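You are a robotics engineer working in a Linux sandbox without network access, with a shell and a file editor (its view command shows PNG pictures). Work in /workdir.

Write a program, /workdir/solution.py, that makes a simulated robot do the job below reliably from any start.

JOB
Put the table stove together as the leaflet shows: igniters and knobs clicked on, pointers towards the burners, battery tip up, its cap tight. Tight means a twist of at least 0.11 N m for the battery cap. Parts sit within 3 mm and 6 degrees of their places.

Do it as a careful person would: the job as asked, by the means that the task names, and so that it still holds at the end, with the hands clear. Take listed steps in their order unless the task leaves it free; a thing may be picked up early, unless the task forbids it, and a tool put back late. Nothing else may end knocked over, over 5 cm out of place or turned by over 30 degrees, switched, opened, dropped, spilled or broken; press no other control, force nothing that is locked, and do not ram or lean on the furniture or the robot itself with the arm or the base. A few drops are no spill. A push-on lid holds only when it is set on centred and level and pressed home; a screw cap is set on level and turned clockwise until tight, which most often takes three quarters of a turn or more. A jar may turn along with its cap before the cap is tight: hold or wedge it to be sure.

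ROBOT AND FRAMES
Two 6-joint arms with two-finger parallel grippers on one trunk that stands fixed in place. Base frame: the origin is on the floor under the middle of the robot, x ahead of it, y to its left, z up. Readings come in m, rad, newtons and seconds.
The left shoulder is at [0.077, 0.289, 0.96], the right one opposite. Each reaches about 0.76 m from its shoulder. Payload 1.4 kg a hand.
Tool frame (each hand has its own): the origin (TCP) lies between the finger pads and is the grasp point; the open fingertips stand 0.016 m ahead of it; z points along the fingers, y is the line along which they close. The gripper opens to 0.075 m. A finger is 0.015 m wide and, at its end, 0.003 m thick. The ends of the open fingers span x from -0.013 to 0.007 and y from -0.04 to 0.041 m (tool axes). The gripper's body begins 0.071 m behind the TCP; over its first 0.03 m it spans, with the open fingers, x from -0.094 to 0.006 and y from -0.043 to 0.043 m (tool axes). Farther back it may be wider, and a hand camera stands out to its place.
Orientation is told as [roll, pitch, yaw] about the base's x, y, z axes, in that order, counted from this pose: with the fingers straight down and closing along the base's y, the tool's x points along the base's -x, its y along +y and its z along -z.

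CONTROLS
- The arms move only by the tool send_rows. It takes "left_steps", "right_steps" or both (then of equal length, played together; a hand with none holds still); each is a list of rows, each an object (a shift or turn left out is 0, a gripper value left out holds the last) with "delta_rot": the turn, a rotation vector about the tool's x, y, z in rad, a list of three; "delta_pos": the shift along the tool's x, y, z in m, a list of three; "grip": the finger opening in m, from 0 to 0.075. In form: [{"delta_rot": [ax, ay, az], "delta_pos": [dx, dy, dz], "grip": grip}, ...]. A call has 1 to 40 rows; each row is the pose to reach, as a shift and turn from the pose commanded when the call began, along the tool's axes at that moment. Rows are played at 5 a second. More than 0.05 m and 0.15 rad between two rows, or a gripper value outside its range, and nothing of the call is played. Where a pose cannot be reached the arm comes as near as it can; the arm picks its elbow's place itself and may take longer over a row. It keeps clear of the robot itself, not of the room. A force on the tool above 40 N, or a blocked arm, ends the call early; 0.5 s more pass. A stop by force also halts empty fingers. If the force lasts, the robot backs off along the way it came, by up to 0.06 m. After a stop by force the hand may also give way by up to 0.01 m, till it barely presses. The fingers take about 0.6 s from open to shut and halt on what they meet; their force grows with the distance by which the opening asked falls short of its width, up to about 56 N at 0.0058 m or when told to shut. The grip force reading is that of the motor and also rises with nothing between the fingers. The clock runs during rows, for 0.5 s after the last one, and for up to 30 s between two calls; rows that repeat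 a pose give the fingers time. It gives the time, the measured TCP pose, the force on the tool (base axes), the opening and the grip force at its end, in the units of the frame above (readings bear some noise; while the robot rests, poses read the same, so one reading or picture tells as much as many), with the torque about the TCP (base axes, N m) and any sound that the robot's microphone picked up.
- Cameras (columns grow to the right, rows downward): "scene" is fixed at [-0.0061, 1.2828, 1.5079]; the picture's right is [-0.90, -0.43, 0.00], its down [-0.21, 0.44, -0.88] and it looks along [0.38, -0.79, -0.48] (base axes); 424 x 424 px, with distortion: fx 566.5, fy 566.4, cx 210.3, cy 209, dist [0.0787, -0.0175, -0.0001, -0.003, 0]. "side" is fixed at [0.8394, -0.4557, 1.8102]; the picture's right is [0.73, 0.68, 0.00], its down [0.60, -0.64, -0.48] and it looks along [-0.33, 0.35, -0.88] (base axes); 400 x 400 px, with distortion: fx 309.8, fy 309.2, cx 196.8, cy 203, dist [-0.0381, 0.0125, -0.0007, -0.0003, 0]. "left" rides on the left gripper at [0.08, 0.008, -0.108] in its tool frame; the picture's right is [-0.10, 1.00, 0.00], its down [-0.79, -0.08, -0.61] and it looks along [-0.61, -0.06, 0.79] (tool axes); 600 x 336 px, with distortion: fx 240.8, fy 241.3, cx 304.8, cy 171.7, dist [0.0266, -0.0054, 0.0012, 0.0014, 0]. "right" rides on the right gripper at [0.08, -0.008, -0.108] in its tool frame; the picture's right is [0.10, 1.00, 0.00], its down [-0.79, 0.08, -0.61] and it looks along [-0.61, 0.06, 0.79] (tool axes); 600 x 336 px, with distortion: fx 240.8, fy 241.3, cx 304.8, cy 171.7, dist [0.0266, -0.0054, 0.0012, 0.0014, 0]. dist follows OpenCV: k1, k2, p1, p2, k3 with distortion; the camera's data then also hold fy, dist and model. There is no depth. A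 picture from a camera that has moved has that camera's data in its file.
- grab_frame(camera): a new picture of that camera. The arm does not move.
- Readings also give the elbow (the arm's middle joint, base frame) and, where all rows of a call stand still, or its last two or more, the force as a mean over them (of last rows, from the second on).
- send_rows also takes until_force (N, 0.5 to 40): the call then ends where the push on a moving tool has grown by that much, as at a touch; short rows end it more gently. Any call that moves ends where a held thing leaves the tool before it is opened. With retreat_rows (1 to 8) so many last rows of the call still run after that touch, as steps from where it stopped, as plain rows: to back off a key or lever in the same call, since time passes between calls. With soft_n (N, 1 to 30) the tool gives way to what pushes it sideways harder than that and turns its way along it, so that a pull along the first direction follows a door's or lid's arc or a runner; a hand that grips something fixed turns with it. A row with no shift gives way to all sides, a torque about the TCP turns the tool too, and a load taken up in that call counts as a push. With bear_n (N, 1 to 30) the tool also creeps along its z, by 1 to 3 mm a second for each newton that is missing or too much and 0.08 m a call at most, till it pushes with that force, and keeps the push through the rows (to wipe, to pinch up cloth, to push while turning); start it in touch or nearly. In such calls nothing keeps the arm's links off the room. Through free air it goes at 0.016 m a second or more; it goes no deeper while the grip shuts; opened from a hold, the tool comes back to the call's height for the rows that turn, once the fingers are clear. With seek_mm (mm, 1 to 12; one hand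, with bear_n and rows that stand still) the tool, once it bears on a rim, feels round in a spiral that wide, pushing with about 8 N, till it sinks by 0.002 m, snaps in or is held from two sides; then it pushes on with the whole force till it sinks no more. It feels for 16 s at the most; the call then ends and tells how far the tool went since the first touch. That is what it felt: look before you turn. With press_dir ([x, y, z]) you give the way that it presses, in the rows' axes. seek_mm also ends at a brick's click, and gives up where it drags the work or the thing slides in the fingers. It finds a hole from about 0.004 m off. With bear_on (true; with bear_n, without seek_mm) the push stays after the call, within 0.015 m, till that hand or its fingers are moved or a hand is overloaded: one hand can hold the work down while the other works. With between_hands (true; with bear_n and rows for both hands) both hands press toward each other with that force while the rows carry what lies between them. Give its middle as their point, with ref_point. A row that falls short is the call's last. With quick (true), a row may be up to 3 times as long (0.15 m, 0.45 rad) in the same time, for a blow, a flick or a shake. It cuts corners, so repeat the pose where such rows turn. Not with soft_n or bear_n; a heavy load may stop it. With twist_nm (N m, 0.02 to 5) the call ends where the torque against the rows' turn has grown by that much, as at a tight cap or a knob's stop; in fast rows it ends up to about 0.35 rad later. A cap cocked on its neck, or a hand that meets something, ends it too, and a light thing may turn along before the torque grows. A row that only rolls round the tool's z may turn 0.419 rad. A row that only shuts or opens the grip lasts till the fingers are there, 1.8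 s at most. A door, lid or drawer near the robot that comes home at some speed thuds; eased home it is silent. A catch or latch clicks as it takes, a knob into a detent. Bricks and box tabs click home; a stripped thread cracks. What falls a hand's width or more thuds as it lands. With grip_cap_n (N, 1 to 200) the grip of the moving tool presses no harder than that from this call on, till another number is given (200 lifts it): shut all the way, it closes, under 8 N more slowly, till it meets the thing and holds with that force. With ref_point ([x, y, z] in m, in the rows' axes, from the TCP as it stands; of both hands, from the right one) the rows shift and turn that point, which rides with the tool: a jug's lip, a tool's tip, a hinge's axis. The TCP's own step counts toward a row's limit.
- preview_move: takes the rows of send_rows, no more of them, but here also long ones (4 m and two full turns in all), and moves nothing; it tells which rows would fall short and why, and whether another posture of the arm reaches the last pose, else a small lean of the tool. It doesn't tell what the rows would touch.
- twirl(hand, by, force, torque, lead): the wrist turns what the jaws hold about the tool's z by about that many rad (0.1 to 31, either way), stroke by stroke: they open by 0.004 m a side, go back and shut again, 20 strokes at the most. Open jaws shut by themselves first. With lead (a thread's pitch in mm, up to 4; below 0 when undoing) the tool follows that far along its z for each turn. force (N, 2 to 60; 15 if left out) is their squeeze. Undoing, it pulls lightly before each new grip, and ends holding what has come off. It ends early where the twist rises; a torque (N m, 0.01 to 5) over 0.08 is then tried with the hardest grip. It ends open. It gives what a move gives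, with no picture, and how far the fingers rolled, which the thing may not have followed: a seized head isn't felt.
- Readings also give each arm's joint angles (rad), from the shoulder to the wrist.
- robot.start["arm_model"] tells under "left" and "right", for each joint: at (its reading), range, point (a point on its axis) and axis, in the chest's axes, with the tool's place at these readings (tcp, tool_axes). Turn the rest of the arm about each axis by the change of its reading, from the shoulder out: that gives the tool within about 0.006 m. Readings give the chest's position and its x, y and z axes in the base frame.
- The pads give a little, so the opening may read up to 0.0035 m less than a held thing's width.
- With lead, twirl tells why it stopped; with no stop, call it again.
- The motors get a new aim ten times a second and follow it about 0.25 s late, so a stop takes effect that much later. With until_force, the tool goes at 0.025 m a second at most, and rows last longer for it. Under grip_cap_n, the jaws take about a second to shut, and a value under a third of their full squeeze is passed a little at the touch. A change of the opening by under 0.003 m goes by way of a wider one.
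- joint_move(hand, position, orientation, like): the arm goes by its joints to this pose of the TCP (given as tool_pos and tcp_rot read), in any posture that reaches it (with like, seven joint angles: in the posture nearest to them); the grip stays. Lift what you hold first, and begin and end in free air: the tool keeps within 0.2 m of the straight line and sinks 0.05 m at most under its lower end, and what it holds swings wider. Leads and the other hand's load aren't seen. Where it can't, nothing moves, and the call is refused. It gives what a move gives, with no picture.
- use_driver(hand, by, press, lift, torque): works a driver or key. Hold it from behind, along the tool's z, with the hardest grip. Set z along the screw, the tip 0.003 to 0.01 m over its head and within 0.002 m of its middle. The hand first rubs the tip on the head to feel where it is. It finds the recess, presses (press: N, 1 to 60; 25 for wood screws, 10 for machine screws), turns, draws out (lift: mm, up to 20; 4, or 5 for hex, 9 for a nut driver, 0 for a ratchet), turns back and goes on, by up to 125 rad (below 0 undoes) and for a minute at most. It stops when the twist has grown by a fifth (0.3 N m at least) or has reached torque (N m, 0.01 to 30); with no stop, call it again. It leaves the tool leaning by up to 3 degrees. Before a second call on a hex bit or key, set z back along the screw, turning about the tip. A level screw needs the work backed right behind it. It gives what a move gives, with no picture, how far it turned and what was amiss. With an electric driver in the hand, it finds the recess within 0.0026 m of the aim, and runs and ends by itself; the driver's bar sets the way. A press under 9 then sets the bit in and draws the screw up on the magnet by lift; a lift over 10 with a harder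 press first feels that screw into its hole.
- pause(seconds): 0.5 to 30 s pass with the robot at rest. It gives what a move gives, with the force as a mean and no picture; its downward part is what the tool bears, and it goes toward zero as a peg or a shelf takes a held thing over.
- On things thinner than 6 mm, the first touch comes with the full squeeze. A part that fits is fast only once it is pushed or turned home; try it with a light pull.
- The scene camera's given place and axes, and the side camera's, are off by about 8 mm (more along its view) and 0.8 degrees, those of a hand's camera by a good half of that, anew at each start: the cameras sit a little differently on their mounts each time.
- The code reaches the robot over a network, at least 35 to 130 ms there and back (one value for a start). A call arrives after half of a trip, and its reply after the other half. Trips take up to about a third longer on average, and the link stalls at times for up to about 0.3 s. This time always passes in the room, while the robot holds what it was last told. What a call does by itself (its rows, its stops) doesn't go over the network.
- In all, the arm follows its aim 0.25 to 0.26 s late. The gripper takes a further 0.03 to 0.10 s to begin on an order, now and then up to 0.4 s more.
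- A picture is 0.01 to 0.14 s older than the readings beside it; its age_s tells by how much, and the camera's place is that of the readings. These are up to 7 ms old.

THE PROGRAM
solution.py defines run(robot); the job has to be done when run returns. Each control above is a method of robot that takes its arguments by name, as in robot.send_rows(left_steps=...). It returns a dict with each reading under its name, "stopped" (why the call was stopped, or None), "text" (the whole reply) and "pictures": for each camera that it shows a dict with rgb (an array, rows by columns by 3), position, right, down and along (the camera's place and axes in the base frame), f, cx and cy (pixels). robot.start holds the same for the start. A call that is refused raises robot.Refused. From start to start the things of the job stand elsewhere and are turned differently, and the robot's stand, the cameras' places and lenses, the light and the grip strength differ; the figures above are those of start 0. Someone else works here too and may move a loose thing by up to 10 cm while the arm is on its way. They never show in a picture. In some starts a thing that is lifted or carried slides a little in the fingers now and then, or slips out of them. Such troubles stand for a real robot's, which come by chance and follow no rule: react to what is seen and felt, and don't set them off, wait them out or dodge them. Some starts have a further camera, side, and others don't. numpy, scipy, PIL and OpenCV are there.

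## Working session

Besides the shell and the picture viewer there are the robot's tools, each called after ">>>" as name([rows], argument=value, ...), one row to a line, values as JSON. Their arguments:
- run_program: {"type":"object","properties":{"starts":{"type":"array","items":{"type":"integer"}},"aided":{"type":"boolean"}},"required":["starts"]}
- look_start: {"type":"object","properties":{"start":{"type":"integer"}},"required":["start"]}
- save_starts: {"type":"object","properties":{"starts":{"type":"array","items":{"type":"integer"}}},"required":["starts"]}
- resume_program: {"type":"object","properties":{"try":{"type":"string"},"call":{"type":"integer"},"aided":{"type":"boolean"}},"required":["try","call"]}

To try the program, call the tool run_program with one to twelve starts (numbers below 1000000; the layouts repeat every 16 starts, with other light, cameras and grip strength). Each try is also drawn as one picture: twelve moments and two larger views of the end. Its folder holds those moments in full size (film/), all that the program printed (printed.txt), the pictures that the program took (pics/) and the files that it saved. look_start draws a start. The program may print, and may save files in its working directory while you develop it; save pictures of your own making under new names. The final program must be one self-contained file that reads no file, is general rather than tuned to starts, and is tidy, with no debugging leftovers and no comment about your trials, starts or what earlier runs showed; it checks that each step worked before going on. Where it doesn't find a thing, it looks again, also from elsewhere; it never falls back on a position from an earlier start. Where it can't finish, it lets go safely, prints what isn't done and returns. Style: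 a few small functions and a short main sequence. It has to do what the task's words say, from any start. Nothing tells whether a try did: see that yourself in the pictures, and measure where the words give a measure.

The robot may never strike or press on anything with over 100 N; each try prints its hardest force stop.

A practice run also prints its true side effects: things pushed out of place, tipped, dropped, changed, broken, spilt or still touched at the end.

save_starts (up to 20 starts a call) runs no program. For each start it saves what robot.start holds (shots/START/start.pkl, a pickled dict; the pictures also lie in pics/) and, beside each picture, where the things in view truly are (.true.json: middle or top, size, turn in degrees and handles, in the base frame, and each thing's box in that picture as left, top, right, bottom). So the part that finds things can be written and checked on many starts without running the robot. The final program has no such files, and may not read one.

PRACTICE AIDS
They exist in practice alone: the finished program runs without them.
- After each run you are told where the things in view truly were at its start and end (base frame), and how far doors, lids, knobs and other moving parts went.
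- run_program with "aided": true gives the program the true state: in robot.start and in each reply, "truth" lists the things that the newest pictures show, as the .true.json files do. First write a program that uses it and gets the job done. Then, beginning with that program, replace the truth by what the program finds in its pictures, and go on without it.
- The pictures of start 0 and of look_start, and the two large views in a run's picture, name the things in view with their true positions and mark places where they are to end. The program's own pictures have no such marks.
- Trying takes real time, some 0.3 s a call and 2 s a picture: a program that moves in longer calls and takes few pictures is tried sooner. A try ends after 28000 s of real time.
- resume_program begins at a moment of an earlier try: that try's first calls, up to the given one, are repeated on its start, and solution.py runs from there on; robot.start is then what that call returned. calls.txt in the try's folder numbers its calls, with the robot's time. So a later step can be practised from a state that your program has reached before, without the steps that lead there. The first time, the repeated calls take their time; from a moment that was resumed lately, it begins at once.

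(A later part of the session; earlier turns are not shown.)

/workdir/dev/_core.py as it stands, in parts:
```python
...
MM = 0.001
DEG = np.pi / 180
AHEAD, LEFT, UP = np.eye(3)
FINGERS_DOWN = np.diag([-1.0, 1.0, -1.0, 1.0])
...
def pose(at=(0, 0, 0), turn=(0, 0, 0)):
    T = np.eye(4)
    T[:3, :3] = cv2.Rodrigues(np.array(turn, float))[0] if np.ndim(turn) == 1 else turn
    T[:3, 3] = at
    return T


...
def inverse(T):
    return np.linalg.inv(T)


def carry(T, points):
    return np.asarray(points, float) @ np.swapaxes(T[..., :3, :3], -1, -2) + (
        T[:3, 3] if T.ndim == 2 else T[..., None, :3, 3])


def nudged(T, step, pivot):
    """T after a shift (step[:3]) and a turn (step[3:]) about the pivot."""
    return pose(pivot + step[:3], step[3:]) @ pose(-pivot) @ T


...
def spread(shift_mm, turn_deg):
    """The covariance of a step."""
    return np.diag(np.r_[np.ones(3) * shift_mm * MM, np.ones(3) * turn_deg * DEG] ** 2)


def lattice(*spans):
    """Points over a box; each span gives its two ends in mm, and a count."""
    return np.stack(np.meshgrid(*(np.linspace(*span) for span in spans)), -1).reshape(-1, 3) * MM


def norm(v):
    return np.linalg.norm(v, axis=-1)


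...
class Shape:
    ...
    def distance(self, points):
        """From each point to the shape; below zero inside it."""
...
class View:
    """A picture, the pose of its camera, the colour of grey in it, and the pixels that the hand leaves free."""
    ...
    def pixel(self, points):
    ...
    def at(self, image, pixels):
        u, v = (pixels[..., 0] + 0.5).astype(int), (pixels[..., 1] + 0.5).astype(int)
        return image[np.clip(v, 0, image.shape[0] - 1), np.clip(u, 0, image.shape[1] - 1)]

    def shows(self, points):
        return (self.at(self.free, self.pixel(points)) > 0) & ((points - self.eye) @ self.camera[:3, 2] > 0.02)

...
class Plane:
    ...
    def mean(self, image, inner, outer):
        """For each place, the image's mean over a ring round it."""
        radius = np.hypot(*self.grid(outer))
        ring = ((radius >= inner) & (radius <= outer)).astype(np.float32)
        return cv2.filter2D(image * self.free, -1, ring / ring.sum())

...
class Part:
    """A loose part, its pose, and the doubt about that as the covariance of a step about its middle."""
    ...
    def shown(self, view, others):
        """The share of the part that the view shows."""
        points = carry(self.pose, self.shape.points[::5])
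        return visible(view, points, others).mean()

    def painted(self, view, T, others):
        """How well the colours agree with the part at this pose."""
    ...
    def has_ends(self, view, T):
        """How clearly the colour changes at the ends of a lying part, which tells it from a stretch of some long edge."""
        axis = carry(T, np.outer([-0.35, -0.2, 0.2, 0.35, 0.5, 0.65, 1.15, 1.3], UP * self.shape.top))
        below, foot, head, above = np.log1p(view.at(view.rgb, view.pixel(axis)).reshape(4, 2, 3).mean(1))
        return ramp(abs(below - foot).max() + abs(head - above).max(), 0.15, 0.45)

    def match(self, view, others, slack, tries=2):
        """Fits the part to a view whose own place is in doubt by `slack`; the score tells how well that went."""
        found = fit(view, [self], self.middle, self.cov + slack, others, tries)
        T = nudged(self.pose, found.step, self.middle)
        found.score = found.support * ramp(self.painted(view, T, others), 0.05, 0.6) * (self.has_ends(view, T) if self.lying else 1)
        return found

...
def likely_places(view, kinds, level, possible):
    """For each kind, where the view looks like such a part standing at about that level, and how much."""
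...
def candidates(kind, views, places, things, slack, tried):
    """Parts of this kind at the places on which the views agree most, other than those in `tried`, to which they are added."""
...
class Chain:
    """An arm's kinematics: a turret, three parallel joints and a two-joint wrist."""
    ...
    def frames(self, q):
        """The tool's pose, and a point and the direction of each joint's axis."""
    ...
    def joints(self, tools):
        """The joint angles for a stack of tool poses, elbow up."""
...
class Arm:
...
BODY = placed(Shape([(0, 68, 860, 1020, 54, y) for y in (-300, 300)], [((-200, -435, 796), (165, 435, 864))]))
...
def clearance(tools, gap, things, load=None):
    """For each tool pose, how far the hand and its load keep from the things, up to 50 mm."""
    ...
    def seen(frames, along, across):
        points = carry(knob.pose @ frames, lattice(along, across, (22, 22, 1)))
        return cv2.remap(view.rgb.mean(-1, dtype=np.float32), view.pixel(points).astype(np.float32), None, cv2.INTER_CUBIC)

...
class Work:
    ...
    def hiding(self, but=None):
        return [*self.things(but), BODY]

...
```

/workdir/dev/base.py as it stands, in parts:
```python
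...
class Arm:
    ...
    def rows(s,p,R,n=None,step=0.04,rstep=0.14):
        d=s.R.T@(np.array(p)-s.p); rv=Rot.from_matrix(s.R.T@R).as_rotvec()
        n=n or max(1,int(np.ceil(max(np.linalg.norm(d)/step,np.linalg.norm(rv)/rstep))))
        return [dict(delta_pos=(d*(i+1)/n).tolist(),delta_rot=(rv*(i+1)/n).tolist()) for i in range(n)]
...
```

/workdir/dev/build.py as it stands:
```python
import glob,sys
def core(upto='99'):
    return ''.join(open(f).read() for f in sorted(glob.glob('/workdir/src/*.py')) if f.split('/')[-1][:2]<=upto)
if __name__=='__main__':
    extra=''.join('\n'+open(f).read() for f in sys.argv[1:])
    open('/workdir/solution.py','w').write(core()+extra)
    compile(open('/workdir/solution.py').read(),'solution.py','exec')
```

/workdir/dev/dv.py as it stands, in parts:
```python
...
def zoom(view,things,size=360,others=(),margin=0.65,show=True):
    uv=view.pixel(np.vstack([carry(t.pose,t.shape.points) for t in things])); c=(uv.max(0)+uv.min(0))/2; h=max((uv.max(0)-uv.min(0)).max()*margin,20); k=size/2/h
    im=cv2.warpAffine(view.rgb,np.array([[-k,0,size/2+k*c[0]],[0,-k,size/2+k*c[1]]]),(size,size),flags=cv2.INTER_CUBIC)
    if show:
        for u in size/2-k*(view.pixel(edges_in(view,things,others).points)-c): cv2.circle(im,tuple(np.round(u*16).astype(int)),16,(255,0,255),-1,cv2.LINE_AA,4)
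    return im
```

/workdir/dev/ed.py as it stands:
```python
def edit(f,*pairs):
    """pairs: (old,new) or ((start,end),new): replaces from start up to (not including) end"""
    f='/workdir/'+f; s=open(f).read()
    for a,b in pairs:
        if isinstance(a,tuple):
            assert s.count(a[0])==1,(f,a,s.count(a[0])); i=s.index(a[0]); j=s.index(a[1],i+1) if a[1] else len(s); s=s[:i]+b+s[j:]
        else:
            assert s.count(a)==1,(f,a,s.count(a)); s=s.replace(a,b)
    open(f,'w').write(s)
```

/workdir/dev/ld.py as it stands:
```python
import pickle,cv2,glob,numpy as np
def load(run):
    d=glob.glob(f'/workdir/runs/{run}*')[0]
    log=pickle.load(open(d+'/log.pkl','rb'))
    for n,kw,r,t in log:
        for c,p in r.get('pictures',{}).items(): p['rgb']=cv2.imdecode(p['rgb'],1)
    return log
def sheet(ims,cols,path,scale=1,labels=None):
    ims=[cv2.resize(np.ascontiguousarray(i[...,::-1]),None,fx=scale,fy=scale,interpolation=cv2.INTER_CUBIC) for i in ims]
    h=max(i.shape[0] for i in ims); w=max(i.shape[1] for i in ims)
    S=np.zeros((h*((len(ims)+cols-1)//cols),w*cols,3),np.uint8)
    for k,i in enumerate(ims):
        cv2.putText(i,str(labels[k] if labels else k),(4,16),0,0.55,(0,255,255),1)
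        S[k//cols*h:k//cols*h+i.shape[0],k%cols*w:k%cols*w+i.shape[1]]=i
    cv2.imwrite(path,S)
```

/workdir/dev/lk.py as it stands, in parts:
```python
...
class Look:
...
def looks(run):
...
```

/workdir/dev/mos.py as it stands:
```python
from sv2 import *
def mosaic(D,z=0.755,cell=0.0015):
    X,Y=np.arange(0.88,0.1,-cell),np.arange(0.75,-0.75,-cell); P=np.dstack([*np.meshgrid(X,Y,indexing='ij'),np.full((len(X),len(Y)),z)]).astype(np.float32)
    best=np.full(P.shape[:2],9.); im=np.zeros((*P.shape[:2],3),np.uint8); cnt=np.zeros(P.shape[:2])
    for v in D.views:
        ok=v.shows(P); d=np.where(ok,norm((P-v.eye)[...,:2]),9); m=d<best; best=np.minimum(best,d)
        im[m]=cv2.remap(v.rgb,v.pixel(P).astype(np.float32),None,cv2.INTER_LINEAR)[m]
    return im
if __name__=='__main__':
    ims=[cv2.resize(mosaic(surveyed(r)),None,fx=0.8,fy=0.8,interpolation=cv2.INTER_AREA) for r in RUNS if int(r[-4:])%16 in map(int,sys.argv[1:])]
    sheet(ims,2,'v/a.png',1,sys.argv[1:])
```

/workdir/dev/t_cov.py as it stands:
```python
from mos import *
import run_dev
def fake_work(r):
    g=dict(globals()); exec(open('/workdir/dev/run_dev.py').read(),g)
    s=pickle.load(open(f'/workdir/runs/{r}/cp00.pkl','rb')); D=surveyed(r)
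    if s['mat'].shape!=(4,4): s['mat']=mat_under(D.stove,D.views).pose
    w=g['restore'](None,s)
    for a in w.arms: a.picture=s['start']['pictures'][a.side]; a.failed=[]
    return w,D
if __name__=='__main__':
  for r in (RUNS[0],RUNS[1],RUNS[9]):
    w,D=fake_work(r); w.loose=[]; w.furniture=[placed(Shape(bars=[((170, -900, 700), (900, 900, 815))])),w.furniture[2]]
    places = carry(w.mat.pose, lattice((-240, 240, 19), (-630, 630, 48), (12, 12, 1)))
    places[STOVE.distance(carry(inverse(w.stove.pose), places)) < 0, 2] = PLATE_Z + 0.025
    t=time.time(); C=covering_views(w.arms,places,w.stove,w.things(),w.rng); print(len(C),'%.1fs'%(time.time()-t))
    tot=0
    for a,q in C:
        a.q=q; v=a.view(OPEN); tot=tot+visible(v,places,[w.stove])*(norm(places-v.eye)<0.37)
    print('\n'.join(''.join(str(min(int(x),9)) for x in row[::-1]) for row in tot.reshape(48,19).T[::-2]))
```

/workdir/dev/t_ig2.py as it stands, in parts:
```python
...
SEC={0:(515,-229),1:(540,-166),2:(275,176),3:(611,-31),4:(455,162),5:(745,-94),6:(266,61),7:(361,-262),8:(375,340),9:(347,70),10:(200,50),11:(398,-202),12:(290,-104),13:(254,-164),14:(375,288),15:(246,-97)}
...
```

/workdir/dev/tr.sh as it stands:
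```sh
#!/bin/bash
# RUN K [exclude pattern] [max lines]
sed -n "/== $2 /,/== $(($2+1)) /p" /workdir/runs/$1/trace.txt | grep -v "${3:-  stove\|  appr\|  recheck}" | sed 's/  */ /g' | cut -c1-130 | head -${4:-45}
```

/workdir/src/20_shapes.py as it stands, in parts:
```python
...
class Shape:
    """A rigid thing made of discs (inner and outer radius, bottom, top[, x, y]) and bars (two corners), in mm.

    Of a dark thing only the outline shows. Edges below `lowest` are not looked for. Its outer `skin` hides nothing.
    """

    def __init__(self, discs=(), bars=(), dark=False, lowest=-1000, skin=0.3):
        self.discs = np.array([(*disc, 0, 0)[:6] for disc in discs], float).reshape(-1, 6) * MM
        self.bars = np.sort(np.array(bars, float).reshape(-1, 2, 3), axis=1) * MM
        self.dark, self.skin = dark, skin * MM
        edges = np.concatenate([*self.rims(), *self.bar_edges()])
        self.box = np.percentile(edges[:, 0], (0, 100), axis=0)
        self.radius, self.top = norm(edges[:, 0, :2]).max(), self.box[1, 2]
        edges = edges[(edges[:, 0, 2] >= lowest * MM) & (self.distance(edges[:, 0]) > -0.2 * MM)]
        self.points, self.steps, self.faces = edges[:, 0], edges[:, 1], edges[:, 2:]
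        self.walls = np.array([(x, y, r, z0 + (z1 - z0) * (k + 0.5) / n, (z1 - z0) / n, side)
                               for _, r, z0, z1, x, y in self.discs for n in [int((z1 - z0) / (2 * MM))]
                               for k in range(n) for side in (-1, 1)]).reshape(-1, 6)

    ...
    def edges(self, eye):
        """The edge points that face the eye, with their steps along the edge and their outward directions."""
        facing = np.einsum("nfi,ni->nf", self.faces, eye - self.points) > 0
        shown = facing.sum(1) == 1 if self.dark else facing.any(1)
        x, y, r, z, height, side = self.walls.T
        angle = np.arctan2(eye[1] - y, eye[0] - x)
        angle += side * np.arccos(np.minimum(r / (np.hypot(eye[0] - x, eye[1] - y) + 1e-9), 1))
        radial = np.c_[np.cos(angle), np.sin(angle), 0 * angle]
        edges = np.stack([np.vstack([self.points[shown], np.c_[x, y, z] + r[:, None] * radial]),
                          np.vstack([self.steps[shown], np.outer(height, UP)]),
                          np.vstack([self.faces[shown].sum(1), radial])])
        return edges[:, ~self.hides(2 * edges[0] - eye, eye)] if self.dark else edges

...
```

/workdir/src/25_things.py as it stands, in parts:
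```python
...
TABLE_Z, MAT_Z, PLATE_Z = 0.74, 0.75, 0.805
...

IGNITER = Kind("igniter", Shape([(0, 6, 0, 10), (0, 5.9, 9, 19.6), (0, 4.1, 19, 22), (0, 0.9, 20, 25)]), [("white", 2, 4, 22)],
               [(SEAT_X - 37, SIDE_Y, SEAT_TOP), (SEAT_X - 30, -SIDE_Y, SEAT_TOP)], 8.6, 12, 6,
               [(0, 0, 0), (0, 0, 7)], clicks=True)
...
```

```bash
cd /workdir; dev/tr.sh 017_start1053 2 "  stove\|push" 42; dev/tr.sh 017_start1053 2 "  stove\|appr" 100 | tail -22;  grep -h "push\|snap" runs/017_start10{40,42,55}/trace.txt | cut -c1-100 | sed 's/  */ /g; s/-0.0 -0.0//' | head -40
```

```text
159 == 2 igniter cpu 77
159 plan left 1.7 True
164 inspect True 0.40 moved 0.5 -1.2 -1.9 at 239.6 339.0 740.4 tilt 0
164 plan left 2.0 True
166 appr -4.2 -4.0 -2.6 | -0.7 1.1 -0.0
167 appr 0.9 0.3 0.5 | 0.0 -0.0 0.0
168 recheck 0.58 sur 0.9 step -0.9 0.2 -0.5 
169 appr -0.5 -0.4 0.3 | 0.2 -0.1 0.1
170 recheck 0.57 sur 0.7 step -0.2 0.1 0.0 
171 appr 0.4 -1.0 -0.7 | -0.4 0.0 -0.2
172 recheck 0.61 sur 0.8 step -0.3 0.0 0.1 
174 picked left z 740.1 pitch 10 gap 11.0
176 load 0.41 sur 1.2 step 1.3 2.3 -1.6 at 4.0 2.8 35.9 tilt 4.4 gap 11.0 SLID
177 appr 3.5 0.4 3.3 | -0.7 -0.6 0.3
178 load 0.43 sur 0.2 step 0.0 -0.0 -0.0 at 3.9 0.1 28.7 tilt 0.9 gap 11.0
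179 appr 2.5 3.0 2.6 | -0.0 -0.4 0.6
180 appr -0.1 -1.1 -0.0 | 0.5 0.1 -0.4
181 load 0.51 sur 0.2 step 0.1 -0.1 -0.0 at -0.0 -1.2 13.6 tilt 0.2 gap 11.0
182 appr 0.4 -0.4 1.0 | 0.1 -0.5 -0.1
184 send {'bear_n': 3} t428 F -1.4 -0.7 3.4 Mz 0.07 []
185 load 0.48 sur 0.4 step 0.0 -0.0 -0.1 at 0.7 1.5 -2.4 tilt 0.1 gap 11.0
192 load 0.46 sur 0.2 step 0.0 -0.1 -0.0 at -2.1 3.3 20.7 tilt 1.3 gap 11.0
193 appr -1.5 0.1 -0.6 | 0.4 -0.2 -0.4
194 load 0.45 sur 0.2 step -0.0 -0.1 -0.0 at -1.6 1.1 24.9 tilt 0.5 gap 11.0
195 appr -0.3 0.4 -0.9 | 0.2 0.0 -0.3
196 load 0.37 sur 0.2 step 0.0 -0.1 -0.0 at -0.2 0.6 12.7 tilt 0.3 gap 11.0
197 appr -0.9 0.4 -0.7 | -0.1 -0.0 -0.1
199 send {'bear_n': 3} t450 F -0.8 -0.4 3.4 Mz 0.07 []
200 load 0.55 sur 0.2 step 0.0 -0.0 -0.1 at 0.8 1.4 -2.5 tilt 0.3 gap 11.0
207 load 0.44 sur 0.2 step 0.1 -0.0 -0.0 at -1.1 2.6 23.1 tilt 1.0 gap 11.0
208 appr 0.2 -1.0 0.4 | -0.2 -0.2 0.1
209 load 0.44 sur 0.3 step 0.1 -0.0 -0.0 at 0.2 -0.7 26.0 tilt 0.5 gap 11.0
210 appr -0.1 0.6 0.1 | 0.0 0.0 0.2
211 load 0.40 sur 0.3 step 0.0 -0.1 -0.1 at -0.4 0.6 13.8 tilt 0.3 gap 11.0
212 appr 0.0 0.8 -0.1 | 0.0 -0.0 -0.1
214 send {'bear_n': 3} t472 F -1.4 -0.3 5.8 Mz 0.06 []
215 load 0.58 sur 0.4 step -0.1 -0.1 0.0 at 0.5 1.0 -2.6 tilt 1.7 gap 11.0 SLID
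221 TROUBLE place it did not go home
224 load 0.29 sur 1.2 step -0.9 -3.0 -0.3 at -74.3 48.8 12.7 tilt 2.9 gap 11.0 SLID
225 appr -1.1 0.3 -1.4 | -0.5 0.0 0.2
226 load 0.33 sur 0.2 step -0.1 -0.0 0.0 at -72.1 50.9 4.1 tilt 0.8 gap 11.0
227 appr 0.1 0.6 0.2 | 0.5 0.2 -0.1
224 load 0.29 sur 1.2 step -0.9 -3.0 -0.3 at -74.3 48.8 12.7 tilt 2.9 gap 11.0 SLID
226 load 0.33 sur 0.2 step -0.1 -0.0 0.0 at -72.1 50.9 4.1 tilt 0.8 gap 11.0
228 load 0.26 sur 0.2 step -0.1 0.2 0.0 at -70.2 51.8 -6.2 tilt 0.6 gap 11.0
231 plan left 1.9 True
247 inspect False 0.35 moved 0.0 0.0 0.0 at 256.4 -77.8 806.0 tilt 0
247 inspect False 0.35 moved 77.0 -140.4 9.6 at 256.4 -77.8 806.0 tilt 0
247 inspect False 0.35 moved 12.4 -207.3 11.5 at 256.4 -77.8 806.0 tilt 0
247 inspect False 0.35 moved -129.9 -298.1 2.4 at 256.4 -77.8 806.0 tilt 0
254 search 3 False False
254 plan left 1.3 True
260 inspect True 0.42 moved 0.8 -1.1 -3.6 at 260.0 -161.6 742.0 tilt 0
260 plan left 1.4 True
263 recheck 0.34 sur 1.2 step -1.1 -0.1 -0.7 
265 recheck 0.38 sur 1.1 step -0.5 -0.2 -0.4 
267 recheck 0.42 sur 0.7 step -0.2 -0.1 -0.3 
269 picked left z 740.7 pitch 10 gap 10.9
271 load 0.28 sur 0.8 step 0.5 0.5 0.5 at -0.6 1.2 33.4 tilt 0.6 gap 10.9
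273 load 0.32 sur 0.7 step 0.5 0.4 0.5 at -1.0 0.9 24.1 tilt 0.4 gap 10.9
275 load 0.35 sur 0.8 step 0.5 0.5 0.5 at 0.5 0.8 13.1 tilt 0.3 gap 10.9
278 send {'bear_n': 3} t651 F 0.3 -1.5 6.2 Mz 0.10 snap []
279 load 0.44 sur 0.7 step 0.5 0.5 0.5 at -0.2 0.3 0.1 tilt 0.3 gap 10.9
282 == 3 igniter cpu 115
261 send {'bear_n': 3} t586 F 0.5 -0.9 5.4 Mz 0.08 snap []
300 send t678 F 5.5 3.4 4.9 Mz -0.08 snap []
670 send {'bear_n': 8, 'seek_mm': 5} t1462 F -0.9 -0.9 1.8 Mz -0.11 stopped in row 8 (left hand): 
720 send t1578 F 2.6 2.4 5.9 Mz 0.04 snap []
720 push  -8.0 F 2.6 2.4 5.9 moved -0.2 2.0 -3.7 snap
160 send {'bear_n': 3} t378 F 1.3 -1.2 5.8 Mz 0.04 snap []
872 push  -8.0 F 0.2 0.1 6.7 moved 0.6 1.0 -0.7 
873 push  -13.0 F -1.3 1.8 9.7 moved -0.7 -0.3 -0.9 
874 push  -19.0 F -0.5 -0.1 16.0 moved -1.4 -1.0 -2.0 
875 push  -25.0 F -0.1 1.3 20.3 moved -1.7 -0.1 -3.1 
887 push  -8.0 F -2.6 0.9 3.5 moved 0.3 0.6 -0.1 
888 push  -13.0 F -1.1 1.8 9.5 moved -1.9 -2.0 -1.2 
889 push  -19.0 F -1.4 1.7 14.5 moved -2.3 -2.1 -2.0 
890 push  -25.0 F -1.3 1.0 20.6 moved -2.1 -1.5 -3.0 
903 push  -8.0 F -1.2 1.0 4.9 moved -0.1 0.2 -0.3 
904 push  -13.0 F -2.2 1.4 9.3 moved -0.6 -0.1 -1.0 
905 push  -19.0 F -1.7 0.2 14.5 moved -1.8 -1.4 -1.9 
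906 push  -25.0 F -2.1 0.3 20.9 moved -1.9 -0.6 -2.8 
945 push  -8.0 F 5.7 6.8 9.8 moved 0.5 -0.5 -0.1 
946 push  -13.0 F 4.1 3.9 12.9 moved -0.2 -0.4 -1.0 
947 push  -19.0 F -1.2 -0.3 15.2 moved -0.4 -1.3 -2.2 
948 push  -25.0 F -1.9 -0.8 20.4 moved -0.6 -1.7 -3.6 
966 push  -8.0 F -1.3 -2.0 6.1 moved -1.0 0.5 -0.4 
967 push  -13.0 F 1.3 1.7 12.3 moved -2.1 0.9 -1.6 
968 push  -19.0 F 1.9 2.6 18.4 moved -2.0 0.5 -3.0 
969 send t2417 F -2.9 -2.6 21.8 Mz -0.01 snap []
969 push  -25.0 F -2.9 -2.6 21.8 moved -2.4 -0.2 -7.5 snap
1018 send {'bear_n': 3} t2535 F 0.3 2.2 7.0 Mz -0.06 snap []
169 send t377 F -2.8 1.4 4.6 Mz 0.00 snap []
169 push  -8.0 F -2.8 1.4 4.6 moved -1.1 -0.6 -1.6 snap
197 send {'bear_n': 3} t438 F -0.2 0.5 6.2 Mz -0.03 snap []
560 send {'bear_n': 3} t1216 F 1.1 -2.1 5.5 Mz 0.03 snap []
592 send {'bear_n': 3} t1282 F 0.0 -1.6 4.5 Mz 0.13 snap []
```

```bash
cd /workdir; cat dev/lk.py | head -40; H=32 S=300 python dev/lk.py 017_start1053:172,176,181,185,192,200,215,275,279,247
```

```text
from dv import *
K={k.name:k.shape for k in LEAFLET}; K['stove']=STOVE
class Look:
    def __init__(s,pic): s.pic=pic; s.things=[]; s.tag=None; s.meta=None
    @property
    def view(s):
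        pic={**s.pic,'rgb':cv2.imdecode(s.pic['rgb'],1)}
        if s.meta is None: return View(pic,camera_pose(pic))
        side,cam,tool,gap,grey=s.meta; v=View(pic,cam,grey); mask_hand(v,tool,gap); v.side,v.tool,v.gap=side,tool,gap; return v
def rawlog(run): return pickle.load(open(glob.glob(f'/workdir/runs/{run}*')[0]+'/log.pkl','rb'))
def looks(run):
    out={}; k=0
    for n,kw,r,t in rawlog(run)[1:]:
        if n=='base': k=kw
        elif n!='note':
            k+=1
            if n=='grab_frame': kp=k; out[k]=Look(list(r['pictures'].values())[0])
        elif kw[0]=='look':
            L=out[kp]; L.meta=kw[1:6]; things,L.tag=kw[6:8]
            L.things=[(a,T) for a,T in L.things if not(len(things)==1 and a==things[0][0] and norm(T[:3,3]-things[0][1][:3,3])<0.02)]+things
    return out
def crop(L,size=300,half=75,dots=True,at=(0,0,0.012)):
    v=L.view; k=size/2/half; c=v.pixel(carry(v.tool,at)) if hasattr(v,'tool') else np.array([305,205.])
    im=cv2.warpAffine(v.rgb,np.array([[-k,0,size/2+k*c[0]],[0,-k,size/2+k*c[1]]]),(size,size),flags=cv2.INTER_CUBIC)
    if dots and L.things:
        for u in size/2-k*(v.pixel(edges_in(v,[Th(K[a],T) for a,T in L.things]).points)-c): cv2.circle(im,tuple(np.round(u*16).astype(int)),13,(255,0,255),-1,cv2.LINE_AA,4)
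    return im
if __name__=='__main__':
    ims=[];lab=[]; half=int(os.environ.get('H',100)); size=int(os.environ.get('S',400))
    for spec in sys.argv[1:]:
        run,ks=spec.split(':'); A=looks(run)
        for r in ks.split(','):
            lo,hi=(r.split('-')*2)[:2]
            for k in A:
                if int(lo)<=k<=int(hi):
                    ims.append(crop(A[k],size,half,not os.environ.get('RAW')) if half else overlay(A[k].view,[Th(K[a],T) for a,T in A[k].things if not os.environ.get('RAW')],1)[::-1,::-1]); lab.append(k)
    sheet(ims,min(len(ims),1600//size if half else 3),'v/a.png',1,lab)
```

View /workdir/v/a.png

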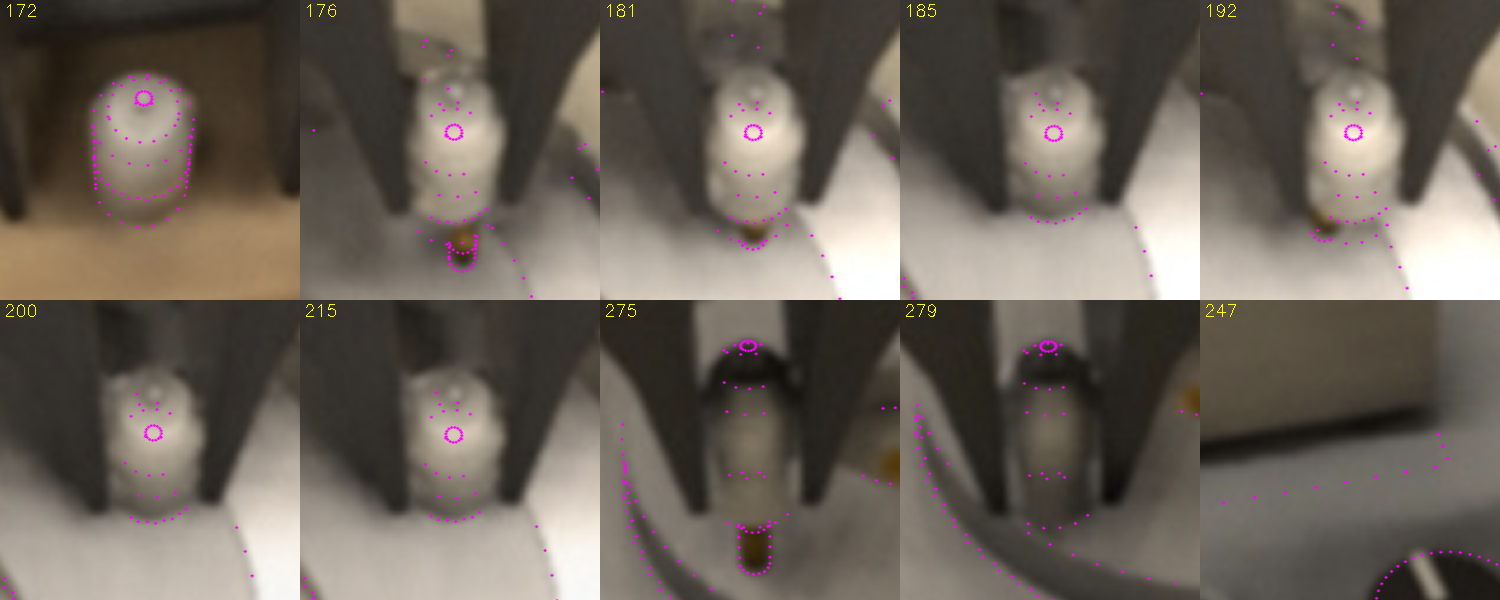

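```bash
cd /workdir; awk '$1>=765 && $1<=801' runs/017_start1040/trace.txt | grep appr | sed 's/  */ /g' | tr '\n' ';'; echo; dev/tr.sh 017_start1040 7 "  stove\|  appr\|load" 14;  dev/tr.sh 017_start1040 11 "  stove\|  appr\|load" 14; dev/tr.sh 017_start1042 6 "  stove\|  appr\|load" 10; grep -h "meet the robot" runs/017*/trace.txt | wc -l; for f in runs/01[147]*/trace.txt; do awk -v r=${f:14:4} '/==/{k=$3} /SLID/ && $3>=0.6 {printf "%s#%s %s (%s %s %s) t%s; ", r,k,$3,$7,$8,$9,$15}' $f; done
```

```text
765 appr -3.0 2.2 -1.8 | -0.5 0.4 0.2;766 appr 1.1 -0.4 2.0 | 0.1 -0.1 -0.0;767 appr 0.8 -0.3 -0.8 | 0.0 0.0 0.2;769 appr 2.6 0.2 2.7 | 0.2 -0.5 -0.1;779 appr 1.3 12.9 13.4 | 1.1 -1.2 1.4;780 appr -2.8 2.2 1.5 | -0.1 0.8 0.5;782 appr -0.9 1.7 1.4 | 0.1 -0.2 0.1;783 appr 0.7 -0.7 0.0 | 0.0 0.2 0.2;785 appr 1.9 -0.3 2.8 | 0.3 -0.6 -0.0;794 appr 0.9 2.3 1.5 | 0.3 -0.6 -0.1;796 appr 0.0 -0.5 -1.2 | -0.3 0.2 0.0;798 appr 0.5 0.2 3.0 | 0.2 -0.2 0.3;
401 == 7 small flame ring cpu 90
401 plan left 3.3 True
405 inspect True 0.56 moved -0.4 -0.7 2.1 at 340.4 -170.9 746.6 tilt 14
405 plan right 2.9 True
409 TROUBLE recheck it has been moved
409 TROUBLE pick it has been moved
409 plan left 3.2 True
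414 inspect True 0.57 moved 0.0 0.6 0.1 at 340.4 -170.2 746.7 tilt 13
414 plan left 3.2 True
417 recheck 0.68 sur 1.7 step -0.1 -1.8 -0.6 
419 recheck 0.67 sur 0.7 step -0.1 -0.3 -0.0 
422 recheck 0.67 sur 0.7 step -0.2 -0.1 0.1 
425 picked left z 746.2 pitch 48 gap 42.3
441 send {'bear_n': 3} t990 F 0.1 -0.5 5.5 Mz 0.09 []
544 == 11 small pan support cpu 111
544 plan right 0.7 True
549 inspect True 0.37 moved 16.9 -2.2 3.3 at 623.8 -452.9 753.0 tilt 0
549 plan right 0.8 True
552 TROUBLE recheck it has been moved
552 TROUBLE pick it has been moved
552 plan right 1.1 True
556 inspect True 0.37 moved -11.3 3.4 -2.4 at 612.5 -449.5 750.5 tilt 0
556 plan right 0.9 True
562 recheck 0.85 sur 2.5 step -1.9 -1.4 -1.7 
564 recheck 0.84 sur 1.7 step 0.3 -0.8 -0.3 
567 recheck 0.83 sur 1.6 step 0.2 -0.6 -0.4 
569 picked right z 748.7 pitch 32 gap 5.4
582 send {'bear_n': 3} t1282 F 2.1 1.9 5.1 Mz -0.06 []
542 == 6 large flame ring cpu 516
542 plan left 3.7 True
547 inspect True 0.71 moved 2.7 0.6 -0.4 at 412.3 323.8 748.3 tilt 0
547 plan left 4.0 True
550 recheck 0.79 sur 1.0 step 0.2 -0.0 0.7 
552 recheck 0.75 sur 0.7 step 0.1 -0.1 -0.0 
554 recheck 0.73 sur 0.7 step 0.0 -0.2 -0.1 
557 send t1543 F 0.4 -0.7 -0.8 Mz 0.00 stopped in row 10 (left hand): the held thing left the tool; the commanded pose is now the 
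557 TROUBLE pick the grasp missed it
557 plan left 3.9 True
3
111/#2 0.61 (0.7 -0.4 0.1) t3.0; 47/t#3 0.69 (-0.5 0.0 0.3) t4.2; 63/t#9 0.84 (1.6 0.6 0.4) t4.5; 79/t#15 0.63 (-0.6 0.1 0.6) t4.9; 95/t#16 0.84 (0.8 0.4 -0.0) t4.0; 95/t#16 0.80 (0.4 0.2 0.5) t1.7; 95/t#16 0.82 (0.8 0.2 -0.1) t2.9; 95/t#17 0.71 (0.7 -0.5 -0.9) t1.2; 95/t#17 0.75 (0.1 -0.1 -0.3) t2.9; 1008#8 0.71 (1.9 -0.7 1.0) t6.6; 1008#8 0.63 (-0.5 0.1 -1.7) t15.8; 1008#14 0.60 (0.5 1.2 2.5) t9.5; 1008#14 0.74 (-1.2 -1.3 -1.8) t2.7; 1009#8 0.63 (1.9 -0.3 -0.6) t3.2; 1009#9 0.68 (-0.6 -0.3 -1.0) t5.7; 1009#15 0.73 (0.1 -2.0 -0.1) t10.6; 1009#15 0.86 (0.0 0.1 1.2) t2.9; 1009#15 0.63 (0.0 1.7 1.2) t4.4; 1012#7 0.63 (0.6 0.3 -0.2) t15.5; 1012#15 0.94 (-4.5 -3.4 -3.4) t0.3; 1014#12 0.76 (2.2 -0.7 3.2) t4.5; 1014#12 0.78 (-0.1 0.0 1.0) t6.3; 1014#12 0.81 (0.2 0.3 -0.3) t2.5; 1014#12 0.81 (-0.2 -0.0 0.6) t6.9; 1014#12 0.81 (0.5 -0.2 -0.2) t10.5; 1014#12 0.81 (-0.4 0.2 0.4) t7.7; 1014#12 0.83 (0.3 -0.2 -0.1) t6.3; 1014#12 0.80 (-0.4 -0.0 0.2) t8.0; 1014#12 0.80 (0.4 -0.1 0.2) t8.5; 1014#12 0.76 (-0.3 0.5 -0.9) t5.5; 1014#12 0.78 (-0.1 0.0 1.0) t8.0; 1014#12 0.80 (0.3 -0.3 -0.1) t6.8; 1014#12 0.75 (0.1 0.1 -1.9) t6.9; 1015#14 0.73 (1.3 -1.1 -0.7) t2.8; 1015#14 0.70 (-0.8 -5.2 -5.5) t5.3; 1018#12 0.74 (-1.7 -1.0 0.9) t6.3; 1018#12 0.72 (-0.2 -0.2 -0.1) t8.2; 1018#12 0.74 (0.1 -0.0 -4.0) t2.1; 1018#14 0.70 (-0.8 3.6 -4.7) t0.9; 1040#16 0.85 (0.9 2.5 0.1) t3.2; 1042#3 0.72 (-0.8 0.6 2.2) t84.2; 1042#8 0.80 (0.6 0.7 1.6) t1.2; 1042#15 0.64 (0.0 -2.2 2.0) t2.8; 1053#6 0.65 (-0.0 -0.1 0.3) t4.3; 
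```

```bash
cd /workdir; grep -h -B1 "TROUBLE go" runs/017_start1042/trace.txt | cut -c1-170; cat dev/stops.py | head -20; cat > /tmp/b.py <<'EOF'
import sys; sys.path.insert(0,'/workdir/dev')
from lk import *
for run in sorted(glob.glob('/workdir/runs/01[467]*/log.pkl')):
    log=pickle.load(open(run,'rb')); st=log[0][2]; k=0
    for n,kw,r,t in log[1:]:
        if n in('note','base'): continue
        k+=1; txt=str(r.get('stopped'))+str([r[x] for x in r if 'out of reach' in x])
        if 'meet the robot' in txt and n=='send_rows':
            side='left' if 'left_steps' in kw else 'right'; c=Chain(st,side); T=pose(r[side+'_tool_pos'],Rotation.from_euler('xyz',r[side+'_tcp_rot']).as_matrix())@FINGERS_DOWN
            q=c.joints(T[None])[0]; _,P,_=c.frames(q); W=carry(T@inverse(c.tip),c.wrist)
            print(run[14:27],k,side[0],'tcp',np.round(T[:3,3]*1e3),'pitch %.0f'%(np.arccos(-T[2,2])/DEG),'hand %.0f'%(clearance(T[None],.05,[BODY])[0]*1e3),'j4,wrist',np.round(BODY.shape.distance(np.array([P[3],W]))*1e3),'j4',np.round(P[3]*1e3),'q',q)
EOF
python /tmp/b.py
```

```text
488   send  t1406 F -3.0 -1.1 4.8 Mz 0.00 stopped in row 1 (left hand): the force on the tool passed its limit at 53 N (the readings are from   []
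488 TROUBLE go the arm was stopped on its way
--
716   send  t1889 F -9.3 -0.6 -3.6 Mz -0.04 stopped in row 10 (left hand): the held thing left the tool; the commanded pose is now the measured   []
716 TROUBLE go the arm was stopped on its way
from lk import *
for d in sorted(glob.glob('/workdir/runs/%s*/log.pkl'%sys.argv[1])):
    k=0; seen=set()
    for n,kw,r,t in pickle.load(open(d,'rb'))[1:]:
        if n=='base': k=kw
        elif n!='note':
            k+=1; s=r.get('stopped') or next((r[x] for x in r if 'out of reach' in x),None)
            if s and not any(w in s for w in('it sank','torque grew','snapped','click')):
                side='left' if 'left_steps' in kw or kw.get('hand')=='left' else 'right'; key=s[20:60]
                print(d.split('/')[-2][-4:],k,side,np.array(r[side+'_tool_pos']).round(3).tolist(),np.degrees(r[side+'_tcp_rot']).round().astype(int).tolist(),s[:230] if key not in seen else s[:20]); seen.add(key)
014_start1018 582 r tcp [ 221. -370.  822.] pitch 5 hand 5 j4,wrist [145. 143.] j4 [ 241. -385. 1065.] q [-0.44 -0.06  2.55  0.57  1.59  0.2 ]
014_start1018 586 r tcp [ 221. -365.  821.] pitch 3 hand 7 j4,wrist [149. 146.] j4 [ 252. -372. 1063.] q [-0.36 -0.04  2.54  0.59  1.59 -0.  ]
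014_start1018 589 r tcp [ 221. -366.  822.] pitch 4 hand 7 j4,wrist [148. 146.] j4 [ 251. -371. 1064.] q [-0.36 -0.04  2.54  0.59  1.59 -0.04]
014_start1018 596 r tcp [ 222. -365.  821.] pitch 4 hand 8 j4,wrist [149. 146.] j4 [ 251. -372. 1064.] q [-0.36 -0.04  2.54  0.58  1.59 -0.01]
017_start1040 730 r tcp [324.  -1. 806.] pitch 56 hand -8 j4,wrist [137.  84.] j4 [193. -30. 998.] q [ 1.11  0.48  2.22 -0.09  2.44  0.93]
017_start1040 736 l tcp [321.   8. 775.] pitch 44 hand -7 j4,wrist [138.  93.] j4 [219.  36. 991.] q [ 1.03  0.52  2.19 -0.04  2.21  0.84]
017_start1040 741 l tcp [322.  10. 792.] pitch 44 hand -6 j4,wrist [155. 108.] j4 [ 221.   41. 1008.] q [1.02 0.46 2.2  0.01 2.19 0.84]
```

```bash
cd /workdir; cat > /tmp/e1.py <<'EOF'
import sys; sys.path.insert(0,'/workdir/dev')
from ed import edit
edit('src/20_shapes.py',
 ('Of a dark thing only the outline shows.','Of a smooth or dark thing only the outline shows.'),
 ('dark=False, lowest','dark=False, smooth=False, lowest'),
 ('self.dark, self.skin = dark, skin * MM','self.dark, self.smooth, self.skin = dark, smooth or dark, skin * MM'),
 ('if self.dark else facing.any(1)','if self.smooth else facing.any(1)'),
 ('eye)] if self.dark else edges','eye)] if self.smooth else edges'))
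edit('src/25_things.py',
 ('Shape([(0, 6, 0, 10), (0, 5.9, 9, 19.6), (0, 4.1, 19, 22), (0, 0.9, 20, 25)])','Shape([(0, 6, 0, 19.3), (0, 4.2, 19, 22), (0, 0.9, 20, 25)], smooth=True)'))
EOF
python /tmp/e1.py; cat > dev/t_ig3.py <<'EOF'
"""igniter scores in close views: true against false"""
from t_cov import *
import re
def pairs(r):
    f=f'/workdir/dev/cache/pairs_{r}.pkl'
    if not os.path.exists(f):
        A=looks(r); out=[]; k=None; lines=open(f'/workdir/runs/{r}/trace.txt').read().split('\n'); seen=set()
        for i,l in enumerate(lines):
            m=re.match(r'(\d+) == (\d+)',l)
            if m: k=int(m[2])
            m=re.match(r'(\d+) +inspect (\w+) .* at (\S+) (\S+) (\S+) tilt (\d+)',l)
            if m and k in(2,3) and m[1] not in seen:
                seen.add(m[1]); nxt=next((x for x in lines[i+1:] if 'picked' in x or 'TROUBLE' in x or ' search' in x),''); true='picked' in nxt and m[2]=='True' and float(nxt.split()[-1])<12
                ks=[j for j in A if j<=int(m[1]) and A[j].meta][-2:]
                out.append((int(m[1]),true,np.array([float(x) for x in m.group(3,4,5)])*MM,int(m[6]),[(A[j].pic,A[j].meta,A[j].things) for j in ks]))
        pickle.dump(out[:12],open(f,'wb'))
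    for k,true,p,tilt,V in pickle.load(open(f,'rb')):
        views=[]
        for pic,meta,things in V: L=Look(pic); L.meta=meta; views.append(L.view)
        yield k,true,p,tilt,views,[Part(KK[n],T,None) for n,T in things if n not in('stove','igniter')]
if __name__=='__main__':
    ims=[];lab=[];TR=[];FA=[]
    for r in [r for r in RUNS if r[:3] in('014','017')][int(sys.argv[1])::int(sys.argv[2])]:
        w,D=fake_work(r)
        for k,true,p,tilt,V,parts in pairs(r):
            w.loose=parts; th=w.hiding(); C=candidates(IGNITER,V,[likely_places(v,[IGNITER],MAT_Z-.003,w.possible) for v in V],th,spread(1,.3),[])
            known=[t['p'] for t in D.truth if t['name']=='igniter']+[x[2]+UP*.012*(x[3]<45) for x in pairs(r) if x[1]]
            if true: TR.append(max([(c.score,c,V,r,k) for c in C if norm((c.middle-p)[:2])<.02],key=lambda x:x[0],default=(0,None,V,r,k)))
            FA+=[(c.score,c,V,r,k) for c in C if min(norm(c.middle-q) for q in known)>.025]
    TR.sort(key=lambda x:x[0]); FA.sort(key=lambda x:-x[0]); print('true',*['%.2f'%x[0] for x in TR]); print('false',*['%.2f'%x[0] for x in FA[:16]])
    for s,c,V,r,k in [x for x in TR if x[1]][:5]+FA[:10]:
        for v,sc in zip(V,[*c.scores,0]): ims.append(zoom(v,[c],150,margin=1.0)); lab.append('%s:%d %.2f'%(r[-2:],k,s))
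    sheet(ims,10,'v/a%s.png'%sys.argv[1],1,lab)
EOF
sed -i "s/^    if s\['mat'\].shape/    if s['mat'].shape/" dev/t_cov.py; python dev/t_ig3.py 0 2 > /tmp/a.txt 2>&1 & python dev/t_ig3.py 1 2 > /tmp/b.txt 2>&1; wait; tail -n 5 /tmp/a.txt /tmp/b.txt; python -c "
import cv2,numpy as np
cv2.imwrite('/workdir/v/a.png',np.vstack([cv2.imread('/workdir/v/a%d.png'%i) for i in (0,1)]))"
```

```text
==> /tmp/a.txt <==
true 0.35 0.40 0.47 0.48 0.52 0.54 0.60 0.60 0.60 0.64
false 0.55 0.50 0.47 0.46 0.42 0.39 0.39 0.39 0.39 0.37 0.37 0.37 0.37 0.34 0.34 0.33

==> /tmp/b.txt <==
true 0.33 0.35 0.50 0.56 0.59 0.62 0.65
false 0.53 0.52 0.43 0.43 0.38 0.38 0.37 0.36 0.36 0.35 0.34 0.34 0.34 0.32 0.32 0.31
```

View /workdir/v/a.png

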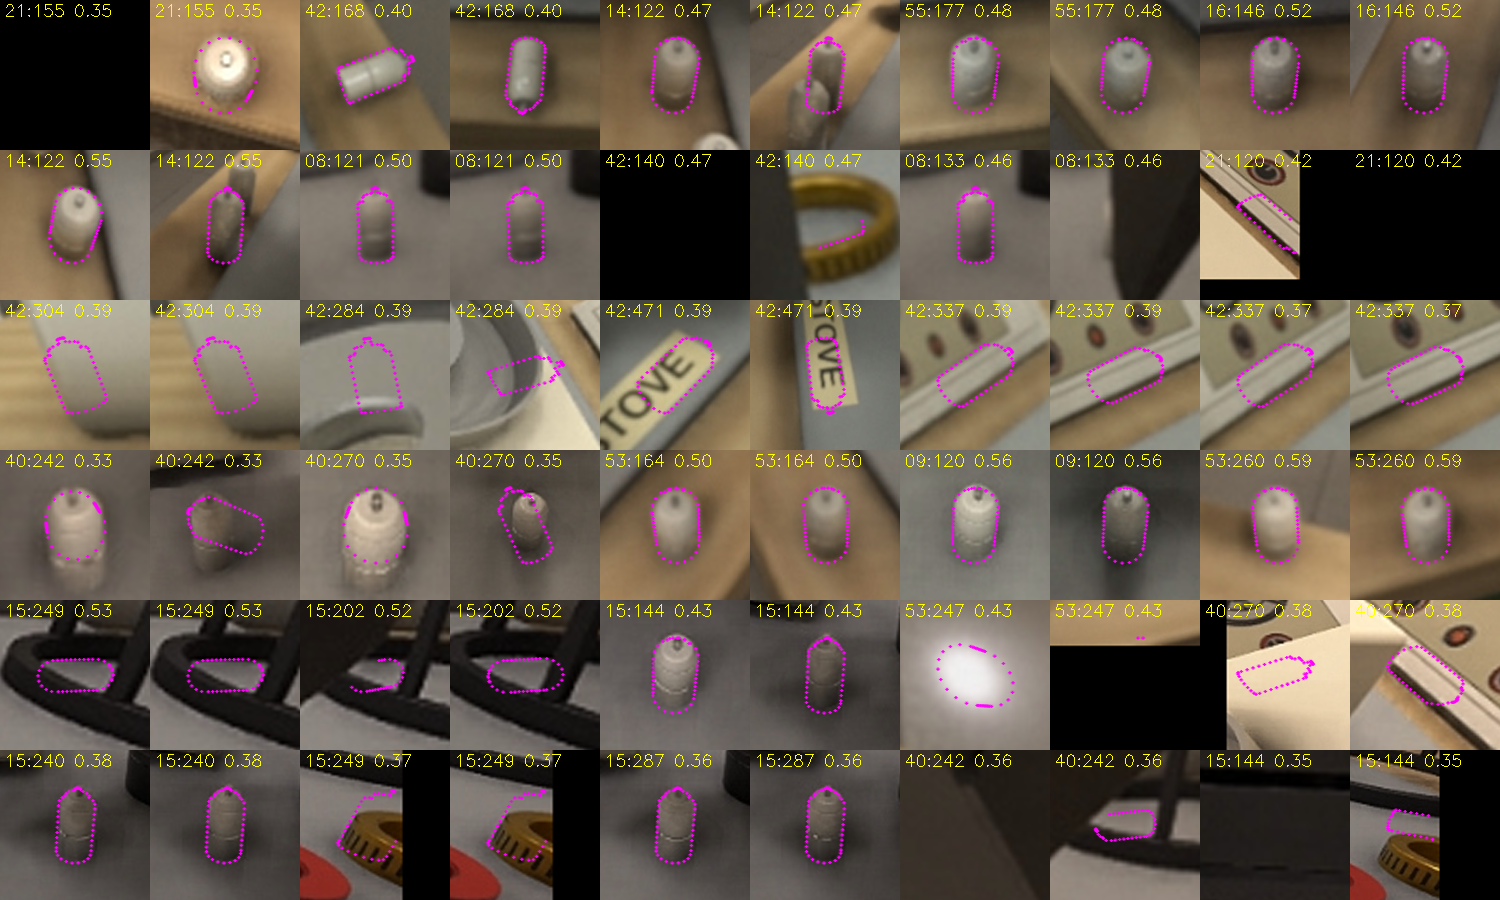

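```bash
cd /workdir; cat > dev/t_ig4.py <<'EOF'
from t_ig3 import *
from t_ig2 import SEC
out=[]
for r in [r for r in RUNS if r[:3] in('014','016','017')][int(sys.argv[1])::int(sys.argv[2])]:
    w,D=fake_work(r); L=int(r[-4:])%16; p2=np.array([*SEC[L],757])*MM
    known=[t['p'] for t in D.truth if t['name']=='igniter']+[p2,carry(D.M,p2)]+[x[2]+UP*.012*(x[3]<45) for x in pairs(r) if x[1]]
    def add(C,V,th,close):
        for c in C:
            if c.score<.15: continue
            d=min(norm(c.middle-q) for q in known); rows=[]
            for v in sorted([v for v in V if c.shown(v,th)>.6],key=lambda v:norm(v.eye-c.middle))[:4]:
                f=c.match(v,th,spread(1,.3) if close else spread(2,.5)); T=nudged(c.pose,f.step,c.middle); m=v.pixel(c.middle); o=np.round(m-40)
                lens={**{k:x for k,x in v.lens.items() if k!='rgb'},'cx':v.lens['cx']-o[0],'cy':v.lens['cy']-o[1],'rgb':cv2.getRectSubPix(v.rgb,(81,81),tuple(o+40))}
                rows.append((lens,v.camera,v.grey,T,f.support,c.painted(v,T,th),c.has_ends(v,T)))
            out.append(dict(run=r,true=d<.02,d=d,close=close,score=c.score,lying=c.lying,rows=rows,at=carry(inverse(w.mat.pose),c.middle)))
    for k,true,p,tilt,V,parts in pairs(r):
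        w.loose=parts; th=w.hiding(); add(candidates(IGNITER,V,[likely_places(v,[IGNITER],MAT_Z-.003,w.possible) for v in V],th,spread(1,.3),[]),V,th,True)
    if r>'016':
        w.loose=[Part(KK[d['name']],d['pose'],None) for d in D.loose if d['name']!='igniter']; th=w.hiding(); tr=[]; pl=[likely_places(v,[IGNITER],MAT_Z-.003,w.possible) for v in D.views]
        add(sum((candidates(IGNITER,D.views,pl,th,spread(2,.5),tr) for _ in range(2)),[]),D.views,th,False)
pickle.dump(out,open('dev/cache/ig4_%s.pkl'%sys.argv[1],'wb'))
EOF
python dev/t_ig4.py 0 2 > /tmp/a.txt 2>&1 & python dev/t_ig4.py 1 2 > /tmp/b.txt 2>&1; wait; tail -n 5 /tmp/a.txt /tmp/b.txt
cat > dev/t_ig5.py <<'EOF'
from dv import *
C=sum((pickle.load(open('dev/cache/ig4_%d.pkl'%i,'rb')) for i in(0,1)),[]); C=[c for c in C if c['rows']]
def pin(v,T):
    light=np.log1p(v.rgb.mean(-1,dtype=np.float32)); size=v.lens['f']*MM/norm(v.eye-T[:3,3])
    a=cv2.GaussianBlur(light,(0,0),0.4*size); dip=cv2.morphologyEx(a,cv2.MORPH_BLACKHAT,cv2.getStructuringElement(cv2.MORPH_ELLIPSE,(int(4.5*size)|1,)*2))
    dip=dip-cv2.GaussianBlur(dip,(0,0),3*size)
    return v.at(dip,v.pixel(carry(T,lattice((-1.5,1.5,3),(-1.5,1.5,3),(22,25,3))))).max()
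def inner(v,T):
    P=v.pixel(carry(T,lattice((-3,3,3),(-3,3,3),(4,17,6)))); c=v.at(v.rgb,P)/v.grey; l=c.mean(1); size=v.lens['f']*MM/norm(v.eye-T[:3,3])
    return np.std(np.log(l+.05)),np.percentile(np.hypot(c[:,0]-c[:,1],c[:,1]-c[:,2])/(l+.05),75),np.log(l.max()/l.min())
for c in C:
    F=[]
    for lens,cam,grey,T,s,p,e in c['rows']: v=View(lens,cam,grey); F.append([s,p,e,pin(v,T),*inner(v,T)])
    c['F']=np.array(F)
if __name__=='__main__':
  for close in(1,0):
    for true in(1,0):
        for lying in(0,1):
            S=[c for c in C if c['close']==close and c['true']==true and c['lying']==lying and (true or c['score']>.28 and c['d']>.03)]
            if S: print('close' if close else 'far','TRUE' if true else 'false','lying' if lying else 'up',len(S),*['%.2f/%.2f/%.2f'%tuple(x) for x in np.percentile([[c['score'],*c['F'].mean(0)] for c in S],(10,50,90),axis=0).T])
EOF
python dev/t_ig5.py
```

```text
==> /tmp/a.txt <==

==> /tmp/b.txt <==
close TRUE up 39 0.34/0.54/0.64 0.49/0.66/0.80 0.61/0.88/1.00 0.18/1.00/1.00 0.04/0.25/0.43 0.09/0.16/0.21 0.06/0.08/0.15 0.39/0.76/0.94
close TRUE lying 12 0.21/0.40/0.44 0.44/0.54/0.60 0.55/0.68/0.72 0.72/1.00/1.00 0.12/0.21/0.30 0.13/0.13/0.21 0.07/0.07/0.09 0.51/0.63/0.83
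close false up 18 0.29/0.31/0.39 0.39/0.47/0.50 0.60/0.87/0.96 0.00/0.63/1.00 -0.00/0.02/0.07 0.07/0.09/0.29 0.01/0.07/0.23 0.28/0.39/1.04
close false lying 12 0.28/0.32/0.51 0.33/0.45/0.61 0.45/0.64/0.81 0.93/1.00/1.00 0.00/0.01/0.15 0.04/0.08/0.37 0.02/0.03/0.15 0.18/0.42/1.44
far TRUE up 25 0.37/0.59/0.65 0.39/0.59/0.70 0.67/0.92/0.99 0.53/0.87/1.00 0.09/0.19/0.43 0.17/0.21/0.24 0.05/0.11/0.15 0.72/0.90/1.10
far TRUE lying 3 0.31/0.49/0.50 0.36/0.57/0.58 0.60/0.64/0.74 1.00/1.00/1.00 0.10/0.17/0.24 0.16/0.20/0.26 0.06/0.07/0.08 0.71/0.81/1.15
far false up 4 0.30/0.33/0.37 0.35/0.41/0.46 0.81/0.98/1.00 0.02/0.51/0.98 0.01/0.03/0.09 0.05/0.29/0.55 0.04/0.07/0.08 0.26/1.21/2.10
far false lying 6 0.29/0.30/0.33 0.34/0.41/0.48 0.33/0.56/0.77 0.22/0.75/1.00 0.00/0.06/0.14 0.02/0.04/0.21 0.02/0.04/0.07 0.09/0.19/0.80
```

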